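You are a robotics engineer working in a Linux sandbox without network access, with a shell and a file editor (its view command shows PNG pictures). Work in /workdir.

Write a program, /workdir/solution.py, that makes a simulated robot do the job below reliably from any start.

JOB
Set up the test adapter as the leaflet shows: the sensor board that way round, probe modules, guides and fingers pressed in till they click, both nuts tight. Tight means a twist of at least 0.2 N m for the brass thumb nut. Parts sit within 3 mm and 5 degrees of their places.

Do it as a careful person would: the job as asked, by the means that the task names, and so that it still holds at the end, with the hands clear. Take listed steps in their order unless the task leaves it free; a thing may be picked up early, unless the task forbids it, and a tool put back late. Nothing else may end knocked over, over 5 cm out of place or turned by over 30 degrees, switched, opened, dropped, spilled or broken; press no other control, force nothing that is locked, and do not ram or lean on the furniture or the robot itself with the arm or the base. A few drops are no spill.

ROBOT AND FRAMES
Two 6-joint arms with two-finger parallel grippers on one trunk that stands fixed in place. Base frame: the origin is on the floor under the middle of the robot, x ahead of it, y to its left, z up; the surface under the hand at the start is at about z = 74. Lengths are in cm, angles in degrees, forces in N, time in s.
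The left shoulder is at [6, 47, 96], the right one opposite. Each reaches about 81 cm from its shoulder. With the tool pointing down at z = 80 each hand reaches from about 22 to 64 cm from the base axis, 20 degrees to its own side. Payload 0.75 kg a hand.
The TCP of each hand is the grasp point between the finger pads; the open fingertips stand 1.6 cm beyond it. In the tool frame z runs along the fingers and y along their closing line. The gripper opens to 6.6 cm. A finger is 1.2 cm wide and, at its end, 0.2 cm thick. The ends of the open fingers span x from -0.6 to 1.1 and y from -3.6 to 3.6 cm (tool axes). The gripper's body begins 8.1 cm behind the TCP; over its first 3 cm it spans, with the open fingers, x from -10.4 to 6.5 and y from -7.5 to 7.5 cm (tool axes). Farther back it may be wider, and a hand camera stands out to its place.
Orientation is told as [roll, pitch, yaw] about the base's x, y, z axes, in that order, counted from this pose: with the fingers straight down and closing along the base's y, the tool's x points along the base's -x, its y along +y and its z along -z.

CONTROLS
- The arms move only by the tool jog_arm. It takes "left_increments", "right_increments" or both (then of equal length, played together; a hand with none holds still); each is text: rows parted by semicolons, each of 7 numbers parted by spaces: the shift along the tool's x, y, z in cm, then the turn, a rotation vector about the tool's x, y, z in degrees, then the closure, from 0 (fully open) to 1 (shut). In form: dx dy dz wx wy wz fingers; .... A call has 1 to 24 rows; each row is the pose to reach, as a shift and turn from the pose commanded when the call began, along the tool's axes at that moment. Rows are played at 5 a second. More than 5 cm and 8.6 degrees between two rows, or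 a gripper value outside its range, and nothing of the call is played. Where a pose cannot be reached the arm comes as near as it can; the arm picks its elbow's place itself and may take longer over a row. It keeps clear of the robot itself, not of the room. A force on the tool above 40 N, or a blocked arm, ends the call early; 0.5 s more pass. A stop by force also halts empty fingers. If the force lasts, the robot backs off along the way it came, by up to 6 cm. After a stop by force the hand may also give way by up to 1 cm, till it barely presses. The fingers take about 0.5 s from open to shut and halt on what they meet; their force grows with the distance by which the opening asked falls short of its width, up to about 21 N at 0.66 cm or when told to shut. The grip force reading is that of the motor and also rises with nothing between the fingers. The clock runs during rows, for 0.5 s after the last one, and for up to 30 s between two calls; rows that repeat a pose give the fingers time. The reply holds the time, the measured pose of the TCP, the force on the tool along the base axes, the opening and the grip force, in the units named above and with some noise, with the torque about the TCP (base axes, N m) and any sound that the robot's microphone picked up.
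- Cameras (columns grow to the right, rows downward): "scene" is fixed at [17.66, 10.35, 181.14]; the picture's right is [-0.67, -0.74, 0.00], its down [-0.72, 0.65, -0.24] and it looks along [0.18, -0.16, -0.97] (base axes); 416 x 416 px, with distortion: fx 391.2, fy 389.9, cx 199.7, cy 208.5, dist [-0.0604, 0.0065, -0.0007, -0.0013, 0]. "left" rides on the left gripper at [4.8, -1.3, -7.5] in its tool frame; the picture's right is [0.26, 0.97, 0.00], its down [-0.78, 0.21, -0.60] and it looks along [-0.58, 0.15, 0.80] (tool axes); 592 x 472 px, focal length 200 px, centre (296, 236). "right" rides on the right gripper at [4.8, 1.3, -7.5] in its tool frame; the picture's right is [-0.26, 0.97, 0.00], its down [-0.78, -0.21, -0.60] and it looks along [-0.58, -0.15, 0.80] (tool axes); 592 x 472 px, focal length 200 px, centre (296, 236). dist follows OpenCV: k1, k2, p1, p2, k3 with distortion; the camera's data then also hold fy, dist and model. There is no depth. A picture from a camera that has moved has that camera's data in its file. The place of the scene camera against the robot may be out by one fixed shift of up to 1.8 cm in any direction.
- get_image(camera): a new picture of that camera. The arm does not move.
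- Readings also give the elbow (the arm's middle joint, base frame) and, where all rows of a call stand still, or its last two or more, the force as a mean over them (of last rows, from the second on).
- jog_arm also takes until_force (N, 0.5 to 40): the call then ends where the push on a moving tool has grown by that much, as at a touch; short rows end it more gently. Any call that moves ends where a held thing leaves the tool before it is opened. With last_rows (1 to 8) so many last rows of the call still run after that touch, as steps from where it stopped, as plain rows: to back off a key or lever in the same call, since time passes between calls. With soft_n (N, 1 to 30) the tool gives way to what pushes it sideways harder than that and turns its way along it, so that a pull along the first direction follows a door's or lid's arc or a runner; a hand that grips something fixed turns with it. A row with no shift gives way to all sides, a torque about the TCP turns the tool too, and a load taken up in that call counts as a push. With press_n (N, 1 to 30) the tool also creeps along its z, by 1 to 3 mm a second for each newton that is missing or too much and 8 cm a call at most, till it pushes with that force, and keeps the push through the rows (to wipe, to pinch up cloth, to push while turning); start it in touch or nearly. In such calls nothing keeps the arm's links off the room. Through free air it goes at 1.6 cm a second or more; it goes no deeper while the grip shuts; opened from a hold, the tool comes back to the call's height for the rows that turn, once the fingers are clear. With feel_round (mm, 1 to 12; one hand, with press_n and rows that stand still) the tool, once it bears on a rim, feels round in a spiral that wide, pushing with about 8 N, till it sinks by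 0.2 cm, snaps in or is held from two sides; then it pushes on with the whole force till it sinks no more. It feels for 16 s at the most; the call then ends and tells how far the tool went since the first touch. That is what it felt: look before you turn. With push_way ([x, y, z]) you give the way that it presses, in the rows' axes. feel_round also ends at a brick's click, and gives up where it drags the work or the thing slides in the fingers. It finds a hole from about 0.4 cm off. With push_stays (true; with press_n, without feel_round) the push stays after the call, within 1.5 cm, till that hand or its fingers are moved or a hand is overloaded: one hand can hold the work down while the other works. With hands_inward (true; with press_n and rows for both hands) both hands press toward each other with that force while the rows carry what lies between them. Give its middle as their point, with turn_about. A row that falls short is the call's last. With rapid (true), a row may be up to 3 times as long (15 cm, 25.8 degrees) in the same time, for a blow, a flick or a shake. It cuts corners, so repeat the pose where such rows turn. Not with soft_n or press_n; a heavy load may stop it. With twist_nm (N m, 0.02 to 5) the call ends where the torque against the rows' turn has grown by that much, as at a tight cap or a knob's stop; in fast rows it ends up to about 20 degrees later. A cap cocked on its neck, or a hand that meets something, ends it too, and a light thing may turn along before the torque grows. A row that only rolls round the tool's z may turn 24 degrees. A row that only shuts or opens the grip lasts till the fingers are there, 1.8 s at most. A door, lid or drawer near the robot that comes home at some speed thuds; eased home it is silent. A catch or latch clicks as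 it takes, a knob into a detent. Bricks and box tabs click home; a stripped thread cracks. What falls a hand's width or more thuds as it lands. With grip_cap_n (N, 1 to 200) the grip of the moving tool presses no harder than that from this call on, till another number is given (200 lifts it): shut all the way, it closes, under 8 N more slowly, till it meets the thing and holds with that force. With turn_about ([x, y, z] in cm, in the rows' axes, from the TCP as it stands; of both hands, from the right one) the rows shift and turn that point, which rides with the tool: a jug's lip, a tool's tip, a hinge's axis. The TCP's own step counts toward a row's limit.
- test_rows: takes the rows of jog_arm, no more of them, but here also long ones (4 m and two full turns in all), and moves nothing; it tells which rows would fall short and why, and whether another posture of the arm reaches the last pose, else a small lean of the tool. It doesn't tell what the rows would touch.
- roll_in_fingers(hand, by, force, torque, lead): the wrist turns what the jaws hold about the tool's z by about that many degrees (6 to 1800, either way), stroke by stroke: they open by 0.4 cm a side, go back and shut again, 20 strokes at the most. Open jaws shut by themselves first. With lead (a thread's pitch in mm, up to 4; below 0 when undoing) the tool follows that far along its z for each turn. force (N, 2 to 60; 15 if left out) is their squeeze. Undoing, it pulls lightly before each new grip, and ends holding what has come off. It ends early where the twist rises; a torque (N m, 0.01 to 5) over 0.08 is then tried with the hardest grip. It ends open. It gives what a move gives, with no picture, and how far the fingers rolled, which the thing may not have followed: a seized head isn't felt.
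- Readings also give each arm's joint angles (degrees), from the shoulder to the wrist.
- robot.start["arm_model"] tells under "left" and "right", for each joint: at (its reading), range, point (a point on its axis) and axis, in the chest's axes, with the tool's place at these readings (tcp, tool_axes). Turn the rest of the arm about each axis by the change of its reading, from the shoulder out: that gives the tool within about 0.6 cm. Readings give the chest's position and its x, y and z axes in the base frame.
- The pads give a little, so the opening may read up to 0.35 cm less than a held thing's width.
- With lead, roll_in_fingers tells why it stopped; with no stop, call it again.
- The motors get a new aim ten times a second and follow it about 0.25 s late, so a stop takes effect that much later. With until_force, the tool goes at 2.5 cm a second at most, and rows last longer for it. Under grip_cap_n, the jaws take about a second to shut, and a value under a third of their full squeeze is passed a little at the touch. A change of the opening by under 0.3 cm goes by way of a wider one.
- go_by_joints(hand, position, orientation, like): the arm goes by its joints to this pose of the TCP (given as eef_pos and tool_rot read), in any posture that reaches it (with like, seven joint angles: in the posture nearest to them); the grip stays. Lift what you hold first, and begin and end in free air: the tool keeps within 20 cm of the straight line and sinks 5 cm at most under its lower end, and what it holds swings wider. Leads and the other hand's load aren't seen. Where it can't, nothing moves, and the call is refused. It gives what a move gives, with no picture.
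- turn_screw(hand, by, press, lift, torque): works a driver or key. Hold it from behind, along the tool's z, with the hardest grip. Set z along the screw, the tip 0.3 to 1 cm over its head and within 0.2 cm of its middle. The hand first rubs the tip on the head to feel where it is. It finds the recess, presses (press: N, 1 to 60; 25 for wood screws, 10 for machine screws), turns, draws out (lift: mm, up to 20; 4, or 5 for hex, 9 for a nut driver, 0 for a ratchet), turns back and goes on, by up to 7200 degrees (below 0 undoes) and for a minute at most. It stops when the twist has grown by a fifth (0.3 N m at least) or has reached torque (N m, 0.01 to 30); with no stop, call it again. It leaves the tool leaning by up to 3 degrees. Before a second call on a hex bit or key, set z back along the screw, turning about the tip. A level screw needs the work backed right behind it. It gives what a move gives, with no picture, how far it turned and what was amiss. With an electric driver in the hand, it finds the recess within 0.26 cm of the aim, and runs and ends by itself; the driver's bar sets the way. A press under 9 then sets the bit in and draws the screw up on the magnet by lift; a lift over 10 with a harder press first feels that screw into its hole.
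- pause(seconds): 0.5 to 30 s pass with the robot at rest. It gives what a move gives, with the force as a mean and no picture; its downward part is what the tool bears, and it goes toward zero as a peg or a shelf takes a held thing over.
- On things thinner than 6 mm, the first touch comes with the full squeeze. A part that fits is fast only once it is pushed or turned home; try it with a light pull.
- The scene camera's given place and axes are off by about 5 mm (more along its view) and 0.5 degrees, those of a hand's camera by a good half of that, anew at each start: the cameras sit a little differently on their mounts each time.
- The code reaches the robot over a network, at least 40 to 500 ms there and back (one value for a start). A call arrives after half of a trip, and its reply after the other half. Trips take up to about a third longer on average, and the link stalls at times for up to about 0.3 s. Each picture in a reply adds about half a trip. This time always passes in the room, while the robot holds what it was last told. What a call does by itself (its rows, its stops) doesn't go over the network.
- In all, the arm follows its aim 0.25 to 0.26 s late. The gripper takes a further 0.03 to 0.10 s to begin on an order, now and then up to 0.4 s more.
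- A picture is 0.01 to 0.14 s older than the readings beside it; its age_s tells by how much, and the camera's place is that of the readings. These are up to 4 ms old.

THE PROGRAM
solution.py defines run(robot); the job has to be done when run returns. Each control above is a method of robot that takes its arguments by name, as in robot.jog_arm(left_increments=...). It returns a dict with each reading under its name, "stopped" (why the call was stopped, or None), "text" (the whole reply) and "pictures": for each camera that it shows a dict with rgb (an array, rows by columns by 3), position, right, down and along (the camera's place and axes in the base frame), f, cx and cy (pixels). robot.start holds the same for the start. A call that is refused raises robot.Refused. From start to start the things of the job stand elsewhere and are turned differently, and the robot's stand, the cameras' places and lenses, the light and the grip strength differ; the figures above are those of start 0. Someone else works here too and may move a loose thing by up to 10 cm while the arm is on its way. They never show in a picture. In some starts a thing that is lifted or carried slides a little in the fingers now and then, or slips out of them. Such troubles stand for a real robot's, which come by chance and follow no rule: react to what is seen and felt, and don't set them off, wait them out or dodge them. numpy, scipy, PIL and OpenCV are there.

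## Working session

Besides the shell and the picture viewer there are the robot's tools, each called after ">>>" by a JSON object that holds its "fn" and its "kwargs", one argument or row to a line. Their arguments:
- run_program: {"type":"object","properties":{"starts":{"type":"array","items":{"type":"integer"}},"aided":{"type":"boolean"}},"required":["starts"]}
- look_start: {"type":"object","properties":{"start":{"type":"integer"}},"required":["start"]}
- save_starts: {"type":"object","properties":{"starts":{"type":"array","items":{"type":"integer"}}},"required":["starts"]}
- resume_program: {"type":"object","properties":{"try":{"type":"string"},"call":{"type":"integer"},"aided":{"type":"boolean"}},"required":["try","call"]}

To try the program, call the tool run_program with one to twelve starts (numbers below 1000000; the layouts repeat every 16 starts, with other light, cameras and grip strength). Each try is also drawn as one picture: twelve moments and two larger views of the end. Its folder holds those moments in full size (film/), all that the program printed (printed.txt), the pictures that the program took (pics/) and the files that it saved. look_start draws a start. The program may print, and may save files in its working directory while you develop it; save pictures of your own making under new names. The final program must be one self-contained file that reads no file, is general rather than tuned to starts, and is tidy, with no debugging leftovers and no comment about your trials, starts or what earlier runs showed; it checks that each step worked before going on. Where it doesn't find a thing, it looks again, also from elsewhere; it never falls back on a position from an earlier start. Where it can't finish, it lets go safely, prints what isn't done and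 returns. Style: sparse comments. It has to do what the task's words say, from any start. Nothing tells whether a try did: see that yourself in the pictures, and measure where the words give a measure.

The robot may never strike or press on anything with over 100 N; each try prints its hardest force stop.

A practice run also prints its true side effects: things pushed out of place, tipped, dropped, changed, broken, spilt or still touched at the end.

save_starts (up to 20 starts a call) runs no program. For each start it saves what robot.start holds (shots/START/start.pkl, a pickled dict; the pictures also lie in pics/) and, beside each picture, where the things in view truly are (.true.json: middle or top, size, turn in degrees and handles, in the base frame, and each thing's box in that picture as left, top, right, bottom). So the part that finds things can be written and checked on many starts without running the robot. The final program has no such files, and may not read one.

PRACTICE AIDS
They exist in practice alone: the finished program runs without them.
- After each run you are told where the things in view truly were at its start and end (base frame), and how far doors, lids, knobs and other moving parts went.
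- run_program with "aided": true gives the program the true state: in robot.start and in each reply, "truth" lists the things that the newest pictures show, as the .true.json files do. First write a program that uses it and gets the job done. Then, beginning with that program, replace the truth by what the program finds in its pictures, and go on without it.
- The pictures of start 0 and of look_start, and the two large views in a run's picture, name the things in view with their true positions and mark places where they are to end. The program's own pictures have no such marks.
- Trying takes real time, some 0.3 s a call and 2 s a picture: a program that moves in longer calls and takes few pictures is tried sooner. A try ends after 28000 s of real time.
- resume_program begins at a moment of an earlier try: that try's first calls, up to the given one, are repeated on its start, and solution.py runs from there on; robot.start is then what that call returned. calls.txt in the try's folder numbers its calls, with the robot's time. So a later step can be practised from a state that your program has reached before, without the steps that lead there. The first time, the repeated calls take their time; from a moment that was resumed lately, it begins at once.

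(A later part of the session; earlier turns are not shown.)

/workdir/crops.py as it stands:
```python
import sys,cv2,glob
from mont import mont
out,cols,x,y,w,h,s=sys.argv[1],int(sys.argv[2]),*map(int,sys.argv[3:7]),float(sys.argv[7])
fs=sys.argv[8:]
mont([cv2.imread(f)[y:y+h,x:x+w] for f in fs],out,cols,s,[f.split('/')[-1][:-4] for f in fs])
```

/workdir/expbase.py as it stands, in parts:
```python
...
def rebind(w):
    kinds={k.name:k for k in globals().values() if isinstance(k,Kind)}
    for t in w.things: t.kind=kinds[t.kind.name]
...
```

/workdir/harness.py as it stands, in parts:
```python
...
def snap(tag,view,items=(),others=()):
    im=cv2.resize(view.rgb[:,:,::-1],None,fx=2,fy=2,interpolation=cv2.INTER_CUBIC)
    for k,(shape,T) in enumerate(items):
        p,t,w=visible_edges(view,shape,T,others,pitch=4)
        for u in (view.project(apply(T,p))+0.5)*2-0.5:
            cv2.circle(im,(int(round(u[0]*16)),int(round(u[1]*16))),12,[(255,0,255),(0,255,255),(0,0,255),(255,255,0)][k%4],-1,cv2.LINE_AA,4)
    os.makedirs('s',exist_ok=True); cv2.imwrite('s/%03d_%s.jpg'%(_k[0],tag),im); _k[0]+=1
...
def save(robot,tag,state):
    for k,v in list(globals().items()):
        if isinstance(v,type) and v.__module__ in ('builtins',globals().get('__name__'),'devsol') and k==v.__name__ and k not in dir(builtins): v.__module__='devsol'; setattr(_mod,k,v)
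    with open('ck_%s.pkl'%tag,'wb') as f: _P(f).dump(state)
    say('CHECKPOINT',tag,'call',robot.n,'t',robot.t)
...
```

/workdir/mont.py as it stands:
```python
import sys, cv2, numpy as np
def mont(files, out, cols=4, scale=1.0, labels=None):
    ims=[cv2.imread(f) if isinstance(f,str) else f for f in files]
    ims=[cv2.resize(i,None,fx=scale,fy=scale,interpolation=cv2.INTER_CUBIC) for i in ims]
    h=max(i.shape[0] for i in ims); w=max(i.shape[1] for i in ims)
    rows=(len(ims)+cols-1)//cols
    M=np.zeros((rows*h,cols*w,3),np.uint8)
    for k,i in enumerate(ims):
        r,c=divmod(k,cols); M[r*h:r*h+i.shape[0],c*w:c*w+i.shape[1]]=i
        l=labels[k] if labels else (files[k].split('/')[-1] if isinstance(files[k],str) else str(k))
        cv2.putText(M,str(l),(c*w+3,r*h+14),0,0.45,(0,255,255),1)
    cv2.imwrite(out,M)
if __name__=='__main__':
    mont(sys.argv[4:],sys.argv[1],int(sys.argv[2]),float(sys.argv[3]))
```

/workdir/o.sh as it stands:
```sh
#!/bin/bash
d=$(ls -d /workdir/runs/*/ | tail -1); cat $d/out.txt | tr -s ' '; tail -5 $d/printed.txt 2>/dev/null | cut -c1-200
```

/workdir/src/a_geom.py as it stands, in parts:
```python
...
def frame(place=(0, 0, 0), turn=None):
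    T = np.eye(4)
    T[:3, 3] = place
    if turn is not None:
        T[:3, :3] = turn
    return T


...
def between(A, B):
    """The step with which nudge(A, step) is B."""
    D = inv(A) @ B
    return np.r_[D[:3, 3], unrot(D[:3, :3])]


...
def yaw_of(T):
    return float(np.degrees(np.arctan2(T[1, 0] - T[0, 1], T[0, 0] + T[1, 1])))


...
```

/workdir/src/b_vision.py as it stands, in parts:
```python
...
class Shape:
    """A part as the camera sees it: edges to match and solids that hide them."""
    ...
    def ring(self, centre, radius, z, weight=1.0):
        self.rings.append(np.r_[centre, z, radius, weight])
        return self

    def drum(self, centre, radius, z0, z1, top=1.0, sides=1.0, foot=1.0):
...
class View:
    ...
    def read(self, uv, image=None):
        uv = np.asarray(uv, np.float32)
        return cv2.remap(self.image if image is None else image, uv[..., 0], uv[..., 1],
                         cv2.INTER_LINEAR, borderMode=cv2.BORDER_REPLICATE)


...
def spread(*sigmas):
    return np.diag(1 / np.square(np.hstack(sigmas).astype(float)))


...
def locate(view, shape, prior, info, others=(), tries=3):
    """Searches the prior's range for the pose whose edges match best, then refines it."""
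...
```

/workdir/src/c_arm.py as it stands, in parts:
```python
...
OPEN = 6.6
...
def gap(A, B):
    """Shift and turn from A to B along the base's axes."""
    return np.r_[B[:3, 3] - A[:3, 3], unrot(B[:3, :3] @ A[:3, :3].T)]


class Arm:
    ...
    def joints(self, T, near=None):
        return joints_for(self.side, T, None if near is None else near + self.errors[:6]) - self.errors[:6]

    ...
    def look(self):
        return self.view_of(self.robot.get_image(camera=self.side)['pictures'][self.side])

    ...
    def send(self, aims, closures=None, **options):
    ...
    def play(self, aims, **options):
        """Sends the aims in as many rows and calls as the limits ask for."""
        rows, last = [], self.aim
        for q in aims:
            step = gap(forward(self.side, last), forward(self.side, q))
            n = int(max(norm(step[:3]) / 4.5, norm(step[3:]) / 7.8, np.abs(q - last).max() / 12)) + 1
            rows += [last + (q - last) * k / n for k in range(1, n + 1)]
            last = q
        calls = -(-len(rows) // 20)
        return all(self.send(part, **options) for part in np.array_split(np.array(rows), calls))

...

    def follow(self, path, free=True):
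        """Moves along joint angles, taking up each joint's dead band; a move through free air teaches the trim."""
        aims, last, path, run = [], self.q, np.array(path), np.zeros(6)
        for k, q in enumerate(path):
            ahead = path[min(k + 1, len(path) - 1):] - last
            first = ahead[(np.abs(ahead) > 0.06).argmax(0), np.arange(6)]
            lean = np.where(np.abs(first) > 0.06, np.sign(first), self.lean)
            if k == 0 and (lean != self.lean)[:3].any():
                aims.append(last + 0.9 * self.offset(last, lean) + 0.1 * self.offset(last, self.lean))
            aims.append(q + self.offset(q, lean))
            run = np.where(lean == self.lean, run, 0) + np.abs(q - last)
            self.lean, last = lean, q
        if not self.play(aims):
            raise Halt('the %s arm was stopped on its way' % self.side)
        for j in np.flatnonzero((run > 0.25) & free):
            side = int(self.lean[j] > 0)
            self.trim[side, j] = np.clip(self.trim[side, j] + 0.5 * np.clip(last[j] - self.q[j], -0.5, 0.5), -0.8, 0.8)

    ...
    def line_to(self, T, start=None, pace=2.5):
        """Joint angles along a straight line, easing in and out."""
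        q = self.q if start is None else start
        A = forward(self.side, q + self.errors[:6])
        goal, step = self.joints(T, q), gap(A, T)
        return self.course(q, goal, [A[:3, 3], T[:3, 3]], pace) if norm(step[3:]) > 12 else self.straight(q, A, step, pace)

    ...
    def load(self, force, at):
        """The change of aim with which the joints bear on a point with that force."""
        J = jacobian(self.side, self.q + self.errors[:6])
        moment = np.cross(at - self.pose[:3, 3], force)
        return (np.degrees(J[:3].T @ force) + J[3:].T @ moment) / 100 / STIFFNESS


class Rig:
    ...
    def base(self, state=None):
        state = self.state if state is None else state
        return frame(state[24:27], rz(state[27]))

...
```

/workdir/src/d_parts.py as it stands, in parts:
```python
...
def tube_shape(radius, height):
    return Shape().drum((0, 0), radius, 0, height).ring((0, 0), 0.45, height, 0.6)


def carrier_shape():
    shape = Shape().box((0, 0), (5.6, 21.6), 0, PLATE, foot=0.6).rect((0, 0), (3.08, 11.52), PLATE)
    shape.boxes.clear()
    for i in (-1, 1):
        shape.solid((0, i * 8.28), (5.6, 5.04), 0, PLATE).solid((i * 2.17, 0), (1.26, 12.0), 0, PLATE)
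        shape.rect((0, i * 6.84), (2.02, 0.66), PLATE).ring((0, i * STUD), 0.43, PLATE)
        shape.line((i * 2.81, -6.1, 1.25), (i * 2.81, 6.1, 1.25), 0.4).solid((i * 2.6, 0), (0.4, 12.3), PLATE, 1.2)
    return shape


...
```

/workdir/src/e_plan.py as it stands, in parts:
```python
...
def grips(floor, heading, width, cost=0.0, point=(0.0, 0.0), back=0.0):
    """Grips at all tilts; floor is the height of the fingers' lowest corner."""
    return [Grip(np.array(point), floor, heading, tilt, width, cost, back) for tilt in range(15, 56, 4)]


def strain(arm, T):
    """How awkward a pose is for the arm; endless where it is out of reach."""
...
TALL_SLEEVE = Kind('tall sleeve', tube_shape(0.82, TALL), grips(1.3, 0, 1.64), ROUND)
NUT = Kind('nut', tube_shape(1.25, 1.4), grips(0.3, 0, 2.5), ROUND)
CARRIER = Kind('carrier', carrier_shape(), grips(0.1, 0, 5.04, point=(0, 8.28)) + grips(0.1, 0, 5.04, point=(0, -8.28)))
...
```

>>> {"fn": "resume_program", "kwargs": {
  "try": "024_start0",
  "call": 151
}}

```text
start 0: the program ran to its end; ended at 352 s after 64 calls; force stops 0; side effects: ta nut0 is still touched; picture: runs/026_start0/film.png
truly, at the start (base frame, cm): white board carrier middle [38.7, 26.1, 75.8], turned -106.0 degrees; green sensor board middle [47.1, 23.7, 76.0], turned -106.0 degrees; brown bridge bar middle [54.7, 21.5, 75.7], turned -106.0 degrees; short black sleeve middle [43.7, -11.7, 74.9], turned -129.0 degrees; tall silver sleeve middle [43.5, -0.1, 75.5], turned -101.0 degrees; short black sleeve middle [50.0, 2.5, 74.9], turned -61.0 degrees; tall silver sleeve middle [39.8, -7.6, 75.5], turned -73.0 degrees; red probe module middle [46.1, -18.8, 76.1], turned -107.0 degrees; blue probe module middle [43.3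, -28.0, 76.1], turned -107.0 degrees; yellow probe module middle [51.6, -20.5, 76.1], turned -107.0 degrees; yellow probe module middle [50.2, -25.1, 76.1], turned -107.0 degrees; red probe module middle [44.7, -23.4, 76.1], turned -107.0 degrees; blue probe module middle [41.9, -32.6, 76.1], turned -107.0 degrees; black board guide middle [48.9, -29.7, 75.7], turned -107.0 degrees; brass thumb nut middle [62.6, -40.3, 74.7], turned -94.0 degrees; black board guide middle [47.5, -34.3, 75.7], turned -107.0 degrees
truly, at the end (base frame, cm): white board carrier middle [58.5, -4.3, 78.6], turned -90.0 degrees; green sensor board middle [58.5, -4.2, 79.6], turned -90.0 degrees; brown bridge bar middle [58.4, -4.2, 82.8], turned -90.0 degrees; tall silver sleeve middle [58.4, 5.3, 80.3], turned -102.0 degrees; tall silver sleeve middle [58.5, -13.7, 80.3], turned -77.0 degrees; red probe module middle [46.2, -18.9, 76.1], turned -106.0 degrees; blue probe module middle [43.5, -28.1, 76.1], turned -106.0 degrees; yellow probe module middle [51.7, -20.5, 76.1], turned -106.0 degrees; yellow probe module middle [50.4, -25.1, 76.1], turned -106.0 degrees; red probe module middle [44.8, -23.5, 76.1], turned -106.0 degrees; blue probe module middle [42.1, -32.7, 76.1], turned -106.0 degrees; black board guide middle [58.5, 2.6, 79.4], turned -90.0 degrees; brass thumb nut middle [58.5, -13.7, 84.9], turned -70.0 degrees; black board guide middle [58.5, -11.1, 79.3], turned -90.0 degrees; brass thumb nut middle [70.1, -35.4, 74.7], turned -105.0 degrees; white pressure finger middle [64.0, -22.1, 77.1], turned -105.0 degrees
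```

```bash
cd /workdir; ./o.sh
```

```text
plan right tall sleeve cost 0.65 0 19 [49.44 38.85 92.45 -2.58 32.48 -2.5 ] [32.09 53.78 52.22 0.02 57.84 -9.71]
sight tall sleeve 0.50 25 [ 0.05 -0.07 -0. 0. -0.01 -0. ]
grip 1.59 21.2 [ 0.02 -0.06 -0.06 0.42 -0.13 -0.08] [-0.04 -0.09 -0.04 0.02 -0.31 -0.09]
lifted 0.55 25 [-0.03 -0.01 -0.14 0.01 -0.2 -0.01] 1.59
base [-0.01 -0. -0.01 -0.03 -0.04 -0. ]
hover 0.52 23 [ 0.05 0. -0.14 0.01 -1.8 -0. ] 1.59
land 0 [-0.18 -0.07 -1.16] 1.3 [-0.02 0.69 0. ]
landed 0.44 20 [ 0.05 0.01 -0.16 0.01 -2.67 -0. ] 1.59
down [-0.07 -0.03 -5.67] 9.5 [ 0.09 0.22 -0.07]
plan left bar cost 0.98 90 15 [ 22.83 53.03 62.66 15.16 64.01 -88.73] [ 58.19 45.44 80.55 10.53 42.23 -38.18]
sight bar 0.88 121 [-0.22 -0.01 0.08 -0.04 0.02 0.6 ]
grip 3.58 21.3 [-0.08 -0.11 0.05 -0.09 -0.09 0.12] [-0.1 -0.07 0.16 0.12 -0.08 -0.12]
lifted 0.90 118 [-0.07 -0. -0.19 -0.01 0.18 -0.07] 3.58
held 0.89 116 [-0.06 -0.01 -0.2 -0.01 0.28 -0.09] 3.58
put [-0.01 0.13 0.21 -0.06 0.06 0.03] 9.8
CHECKPOINT staged call 33 t 305.0
plan right bar cost 4.75 90 39 [ 46.31 36.34 110.78 81.99 28.47 -124.23] [ 24.64 61.23 40.49 37.13 68.66 -82.62]
sight bar 0.86 108 [-0.06 0.05 -0.02 0.02 0. 0.47]
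grip 3.56 20.9 [-0.15 -0.15 -0.07 -0.13 0.12 0.09] [-0.21 -0.2 -0.08 -0.14 0.22 -0.02]
lifted 0.73 113 [ 0.12 -0.01 -0.02 -0.14 -0.09 -0.41] 3.56
CHECKPOINT hover call 42 t 322.9
base [ 0.05 -0.02 0. -0. -0. 0.07]
hover 0.67 102 [ 0.11 -0.01 0. -0.17 -0.07 -0.43] 3.56
land [-0.06 0.04 -0.4 ] [-0.21 0.02 0.55] 1.8 [-0.16, 0.14, 0.15]
landed 0.67 103 [ 0.11 -0.01 0. -0.19 -0.07 -0.43] 3.56
 seen [-0.08 0.04 -0.39] [-0.24 0.02 0.57] 1.8 [-0.16, 0.14, 0.15]
level [-0.08 0.05 -0.84] [-0.11 0.05 -0.77] 0.4 [0.06, -0.02, -0.06]
level 0.63 98 [ 0.11 -0.01 -0. -0.22 -0.58 -0.4 ] 3.56
 seen [-0.1 0.05 -0.86] [-0.13 0.05 -0.61] 0.4 [0.06, -0.02, -0.06]
down [-0.01 0.07 -2.49] [-0.19 0.07 -2.39] 2.3 [0.05, 0.11, 0.11]
low 0.82 105 [ 0.12 -0.01 0.01 -0.09 -2.33 -0.28] 3.56
CHECKPOINT bar call 52 t 332.4
plan right nut cost 0.62 0 19 [ 8.12 48.24 75.7 -5.99 40.08 6.47] [33.45 50.89 48.44 -5. 64.68 5.45]
sight nut 0.55 30 [ 0.39 -0. 0.02 -0. -0.01 0.01]
grip 2.52 21.0 [ 0. -0.01 -0.07 0.06 -0.06 0.03] [-0.08 -0.01 -0.08 0.08 0.04 -0.03]
lifted 0.53 30 [ 0. -0. -0.02 -0.01 -1.22 0. ] 2.52
base [ 0. -0.04 0.03 0.02 0.01 -0.04]
hover 0.56 32 [ 0. -0. -0.03 -0. -1.7 0. ] 2.52
land [ 0.02 0. -0.47 0.17 -0.19 0.22] 3.6
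held 0.54 31 [ 0.01 0. -0.02 -0.01 -1.35 0. ] 2.52
CHECKPOINT nut call 64 t 352.0
```

```bash
cd /workdir; python3 crops.py v/a.png 3 200 50 800 600 0.65 $(ls runs/026_start0/s/* | tail -7 | sed -n '1p;2p;3p;4p;6p;7p')
```

```text
(no output)
```

View /workdir/v/a.png

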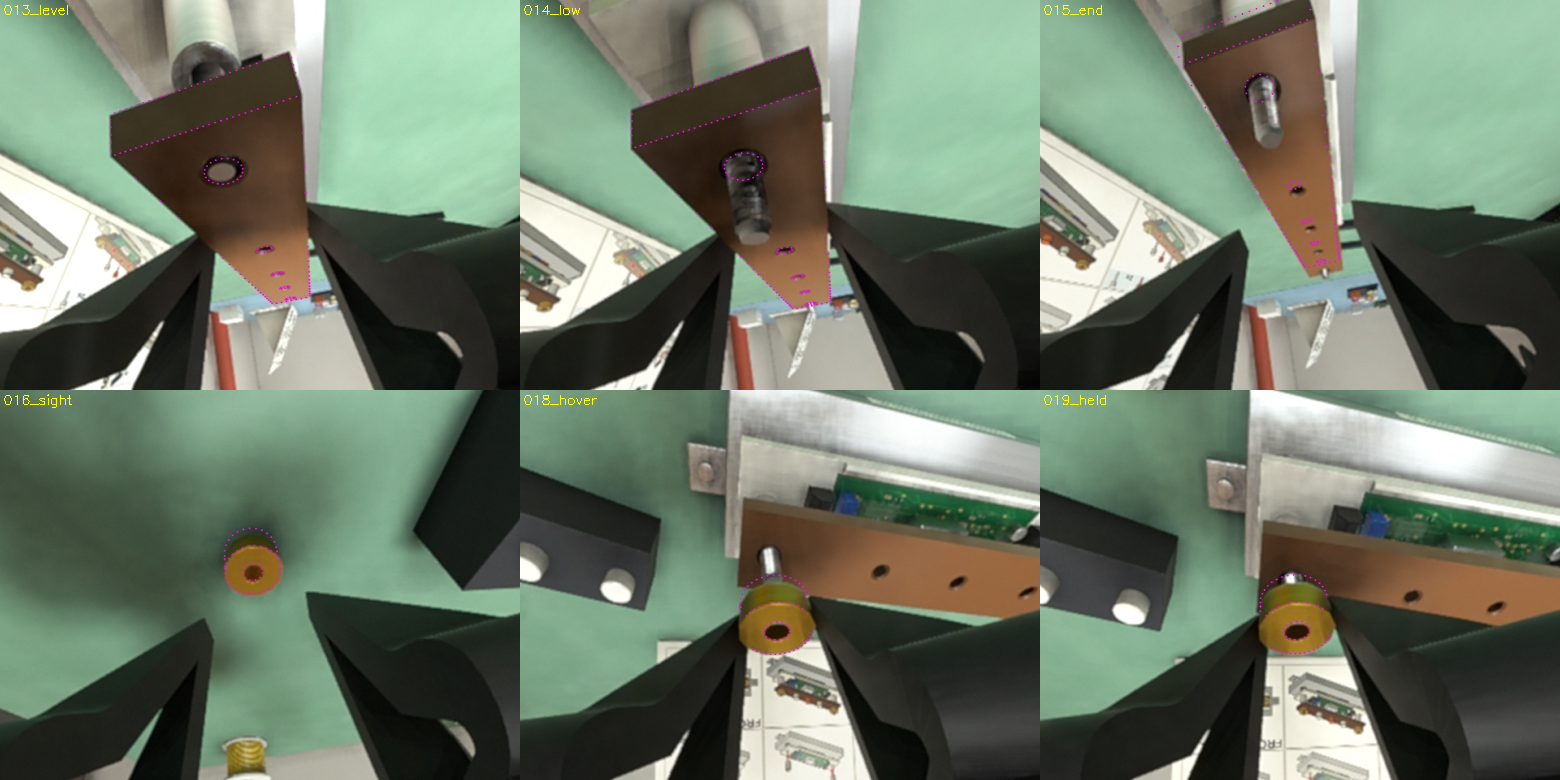

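```bash
cd /workdir; python3 - <<'E'
s=open('src/c_arm.py').read()
s=s.replace("def follow(self, path, free=True):","def follow(self, path, free=True, width=None):")
s=s.replace("""        aims, last, path, run = [], self.q, np.array(path), np.zeros(6)
""","""        aims, last, path, run = [], self.q, np.array(path), np.zeros(6)
        if width is not None:
            self.closure, aims = float(np.clip(1 - width / OPEN, 0, 1)), [self.aim] * 2
""")
s=s.replace("calls = -(-len(rows) // 20)","calls = -(-len(rows) // 24)")
open('src/c_arm.py','w').write(s)
s=open('src/d_parts.py').read()
s=s.replace("def carrier_shape():","""def nut_shape():
    return Shape().drum((0, 0), 1.25, 0.4, 1.4).drum((0, 0), 0.75, 0, 0.4, 0, 0, 0).ring((0, 0), 0.42, 1.4, 0.6)


def carrier_shape():""")
open('src/d_parts.py','w').write(s)
s=open('src/e_plan.py').read()
s=s.replace("tube_shape(1.25, 1.4)","nut_shape()")
open('src/e_plan.py','w').write(s)
E
cat > exp.py <<'E'
def run(robot):
    robot=Spy(robot); w,H,seat=load(robot,'026_start0','nut'); L,A=w.L,w.A; rebind(w); B=w.rig.base(); nut=of(w,NUT)[0]
    A.send([A.aim]); say(between(seat,A.pose@H),A.width)
    g=grips(.3,0,2.5)[2]; at=seat[:3,3]-.45*UP
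    pose=lambda h,dz=0: frame(at+dz*UP,rz(h))@g.pose
    ok=[h for h in range(-60,140,5) if strain(A,pose(h,-1.5))<4 and strain(A,pose(h))<4]; say(g.tilt,ok[0],ok[-1]); lo,hi=ok[0]+5,ok[-1]-5
    def arc(a,b,dz0,dz1):
        n=int(abs(a-b)/7.2)+1; q=A.q; P=[]
        for t in np.arange(1,n+1)/n: q=A.joints(pose(a+(b-a)*t,dz0+(dz1-dz0)*t),q); P.append(q)
        return P
    h0=yaw_of(seat); A.follow(A.line_to(pose(h0)),width=3.5); A.follow(arc(h0,hi,0,0)); 
    for k in range(24):
        A.follow(arc(hi,lo,-.1,-.15),False,0); e=gap(A.pose,pose(lo)); m=A.reply['right_moment']; f=A.reply['right_ft_force']; wd=A.width
        A.follow(arc(lo,hi,0,0),True,3.5); e2=gap(A.pose,pose(hi))
        v=A.look(); T=frame(at); fit=locate(v,NUT.shape,T,spread(.06,.06,.15,.5,.5,.01)); at[2]=fit.pose[2,3]; 
        if k%6==0: snap('nut',v,[(NUT.shape,fit.pose)])
        say(k,'z %.2f %.2f'%(at[2]-B[2,3],fit.share),e[[0,1,2,5]],m[2],np.round(f),wd,e2[:3])
    save(robot,'turned',(w,at))
E
```

```text
(no output)
```

>>> {"fn": "resume_program", "kwargs": {
  "try": "026_start0",
  "call": 215
}}

```text
start 0: the program ran to its end; ended at 576 s after 75 calls; force stops 0; side effects: none; picture: runs/027_start0/film.png
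truly, at the start (base frame, cm): white board carrier middle [38.7, 26.1, 75.8], turned -106.0 degrees; green sensor board middle [47.1, 23.7, 76.0], turned -106.0 degrees; brown bridge bar middle [54.7, 21.5, 75.7], turned -106.0 degrees; short black sleeve middle [43.7, -11.7, 74.9], turned -129.0 degrees; tall silver sleeve middle [43.5, -0.1, 75.5], turned -101.0 degrees; short black sleeve middle [50.0, 2.5, 74.9], turned -61.0 degrees; tall silver sleeve middle [39.8, -7.6, 75.5], turned -73.0 degrees; red probe module middle [46.1, -18.8, 76.1], turned -107.0 degrees; blue probe module middle [43.3, -28.0, 76.1], turned -107.0 degrees; yellow probe module middle [51.6, -20.5, 76.1], turned -107.0 degrees; yellow probe module middle [50.2, -25.1, 76.1], turned -107.0 degrees; red probe module middle [44.7, -23.4, 76.1], turned -107.0 degrees; blue probe module middle [41.9, -32.6, 76.1], turned -107.0 degrees; black board guide middle [48.9, -29.7, 75.7], turned -107.0 degrees; brass thumb nut middle [62.6, -40.3, 74.7], turned -94.0 degrees; black board guide middle [47.5, -34.3, 75.7], turned -107.0 degrees
truly, at the end (base frame, cm): white board carrier middle [58.5, -4.3, 78.6], turned -90.0 degrees; green sensor board middle [58.5, -4.2, 79.6], turned -90.0 degrees; brown bridge bar middle [58.5, -4.3, 82.3], turned -90.0 degrees; short black sleeve middle [58.6, -13.7, 77.1], turned -125.0 degrees; tall silver sleeve middle [58.5, 5.3, 80.3], turned -102.0 degrees; short black sleeve middle [58.6, 5.3, 77.1], turned -54.0 degrees; tall silver sleeve middle [58.5, -13.7, 80.3], turned -77.0 degrees; red probe module middle [46.2, -18.9, 76.1], turned -106.0 degrees; blue probe module middle [43.5, -28.1, 76.1], turned -106.0 degrees; yellow probe module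 middle [51.7, -20.5, 76.1], turned -106.0 degrees; yellow probe module middle [50.4, -25.1, 76.1], turned -106.0 degrees; red probe module middle [44.8, -23.5, 76.1], turned -106.0 degrees; blue probe module middle [42.1, -32.7, 76.1], turned -106.0 degrees; black board guide middle [58.5, 2.6, 79.4], turned -91.0 degrees; brass thumb nut middle [58.5, -13.7, 83.5], turned -94.0 degrees; black board guide middle [58.5, -11.1, 79.3], turned -90.0 degrees
```

```bash
cd /workdir; ./o.sh
```

```text
[ 0. 0.01 -0.53 0.18 0.2 0.22] 2.5
23 -25 90
0 z 7.46 0.78 [ 0.05 -0.1 0.17 -0.37] 0.08 [-12. -10. -0.] 2.35 [ 0.03 -0.03 -0. ]
1 z 7.39 0.77 [ 0.12 -0.16 -0.45 -0.4 ] 0.12 [-19. -13. 6.] 2.35 [ 0.03 -0.05 -0. ]
2 z 7.34 0.80 [-0.2 0.01 -0.07 0.07] 0.09 [-11. -10. 1.] 2.31 [-0.01 -0. 0.02]
3 z 7.33 0.85 [-0.05 -0.04 -0.01 0.03] 0.1 [-11. -9. 0.] 2.47 [-0.05 0.01 0.04]
4 z 7.29 0.83 [-0. -0.09 0.1 -0. ] 0.14 [-14. -10. -1.] 2.46 [-0.06 0.05 -0.04]
5 z 7.27 0.86 [ 0.01 -0.08 -0.05 -0.09] 0.12 [-12. -10. -1.] 2.32 [-0.1 -0.03 -0.09]
6 z 7.24 0.83 [-0.12 -0.03 -0.01 -0.09] 0.15 [-13. -11. -1.] 2.45 [-0.01 -0.08 -0.2 ]
7 z 7.17 0.84 [-0.07 -0.04 -0.23 -0.27] 0.12 [-12. -10. 1.] 2.48 [ 0.01 -0.02 -0.15]
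8 z 7.16 0.82 [-0.07 -0.07 -0.17 -0.04] 0.08 [-15. -12. 2.] 2.34 [-0.06 -0.04 0.01]
9 z 7.07 0.83 [-0.07 -0.07 0.02 0.07] 0.1 [-12. -11. -1.] 2.46 [-0.03 -0.01 -0.1 ]
10 z 7.05 0.81 [-0.1 -0.02 -0.16 -0.26] 0.14 [-10. -10. 0.] 2.51 [0.01 0.07 0.03]
11 z 7.00 0.81 [ 0.08 -0.11 0.04 -0.42] 0.1 [-13. -11. 2.] 2.31 [ 0.01 -0.05 -0.05]
12 z 6.99 0.81 [-0.18 0.01 -0.08 -0.01] 0.13 [-9. -9. 0.] 2.36 [-0.01 -0.04 0.01]
13 z 6.95 0.78 [-0.07 -0.04 0.03 0.01] 0.09 [-12. -11. 0.] 2.5 [0.01 0.04 0.08]
14 z 6.94 0.83 [ 0.01 -0.08 0.05 -0.2 ] 0.1 [-10. -10. -1.] 2.51 [-0.01 0.04 -0.07]
15 z 6.87 0.80 [ 0.03 -0.07 -0. -0.22] 0.13 [-12. -10. 1.] 2.34 [-0. -0.02 0.02]
16 z 6.84 0.84 [-0.06 -0.05 0. -0.09] 0.07 [-7. -6. 1.] 2.45 [-0.01 0.06 -0.05]
17 z 6.77 0.79 [-0.15 -0.01 -0.04 -0.12] 0.07 [-9. -9. -0.] 2.33 [0.03 0.05 0.11]
18 z 6.76 0.82 [-0.09 -0.02 0.09 0.29] -0.01 [-2. -3. 1.] 2.34 [ 0.05 -0.03 -0.04]
19 z 6.74 0.83 [-0.21 0.01 -0. 0.23] 0.09 [-11. -9. 1.] 2.33 [-0.07 -0.03 -0.03]
20 z 6.70 0.79 [-0.12 -0.02 -0.03 -0.24] 0.1 [-12. -9. 0.] 2.47 [-0.06 -0.01 -0.17]
21 z 6.71 0.78 [-0.2 -0.01 -0.1 -0.08] 0.04 [-12. -9. 1.] 2.42 [-0.01 -0.03 0. ]
22 z 6.68 0.78 [-0.06 -0.03 0.03 0.04] 0.09 [-11. -9. 0.] 2.4 [ 0.01 -0.05 -0.22]
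23 z 6.67 0.71 [-0.08 -0.04 -0.04 -0.07] 0.04 [-12. -9. 2.] 2.4 [ 0.06 -0.04 0.01]
CHECKPOINT turned call 75 t 576.4
```

```bash
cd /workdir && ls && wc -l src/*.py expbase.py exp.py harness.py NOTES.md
```

```text
NOTES.md
calib.py
crops.py
dev.py
exp.py
exp_mod1.py
expbase.py
fric.pkl
harness.py
kdata.pkl
kin.py
ld.py
mont.py
o.sh
ortho.py
pics
probe_lib.py
replay.py
rig0.pkl
runs
shots
solution.py
src
start0
t1.py
t10.py
t11.py
t12.py
t13.py
t14.py
t15.py
t16.py
t17.py
t2.py
t3.py
t4.py
t5.py
t6.py
t7.py
t8.py
t9.py
v
  138 src/a_geom.py
  292 src/b_vision.py
  317 src/c_arm.py
   74 src/d_parts.py
  149 src/e_plan.py
  158 expbase.py
   18 exp.py
   47 harness.py
   30 NOTES.md
 1223 total
```

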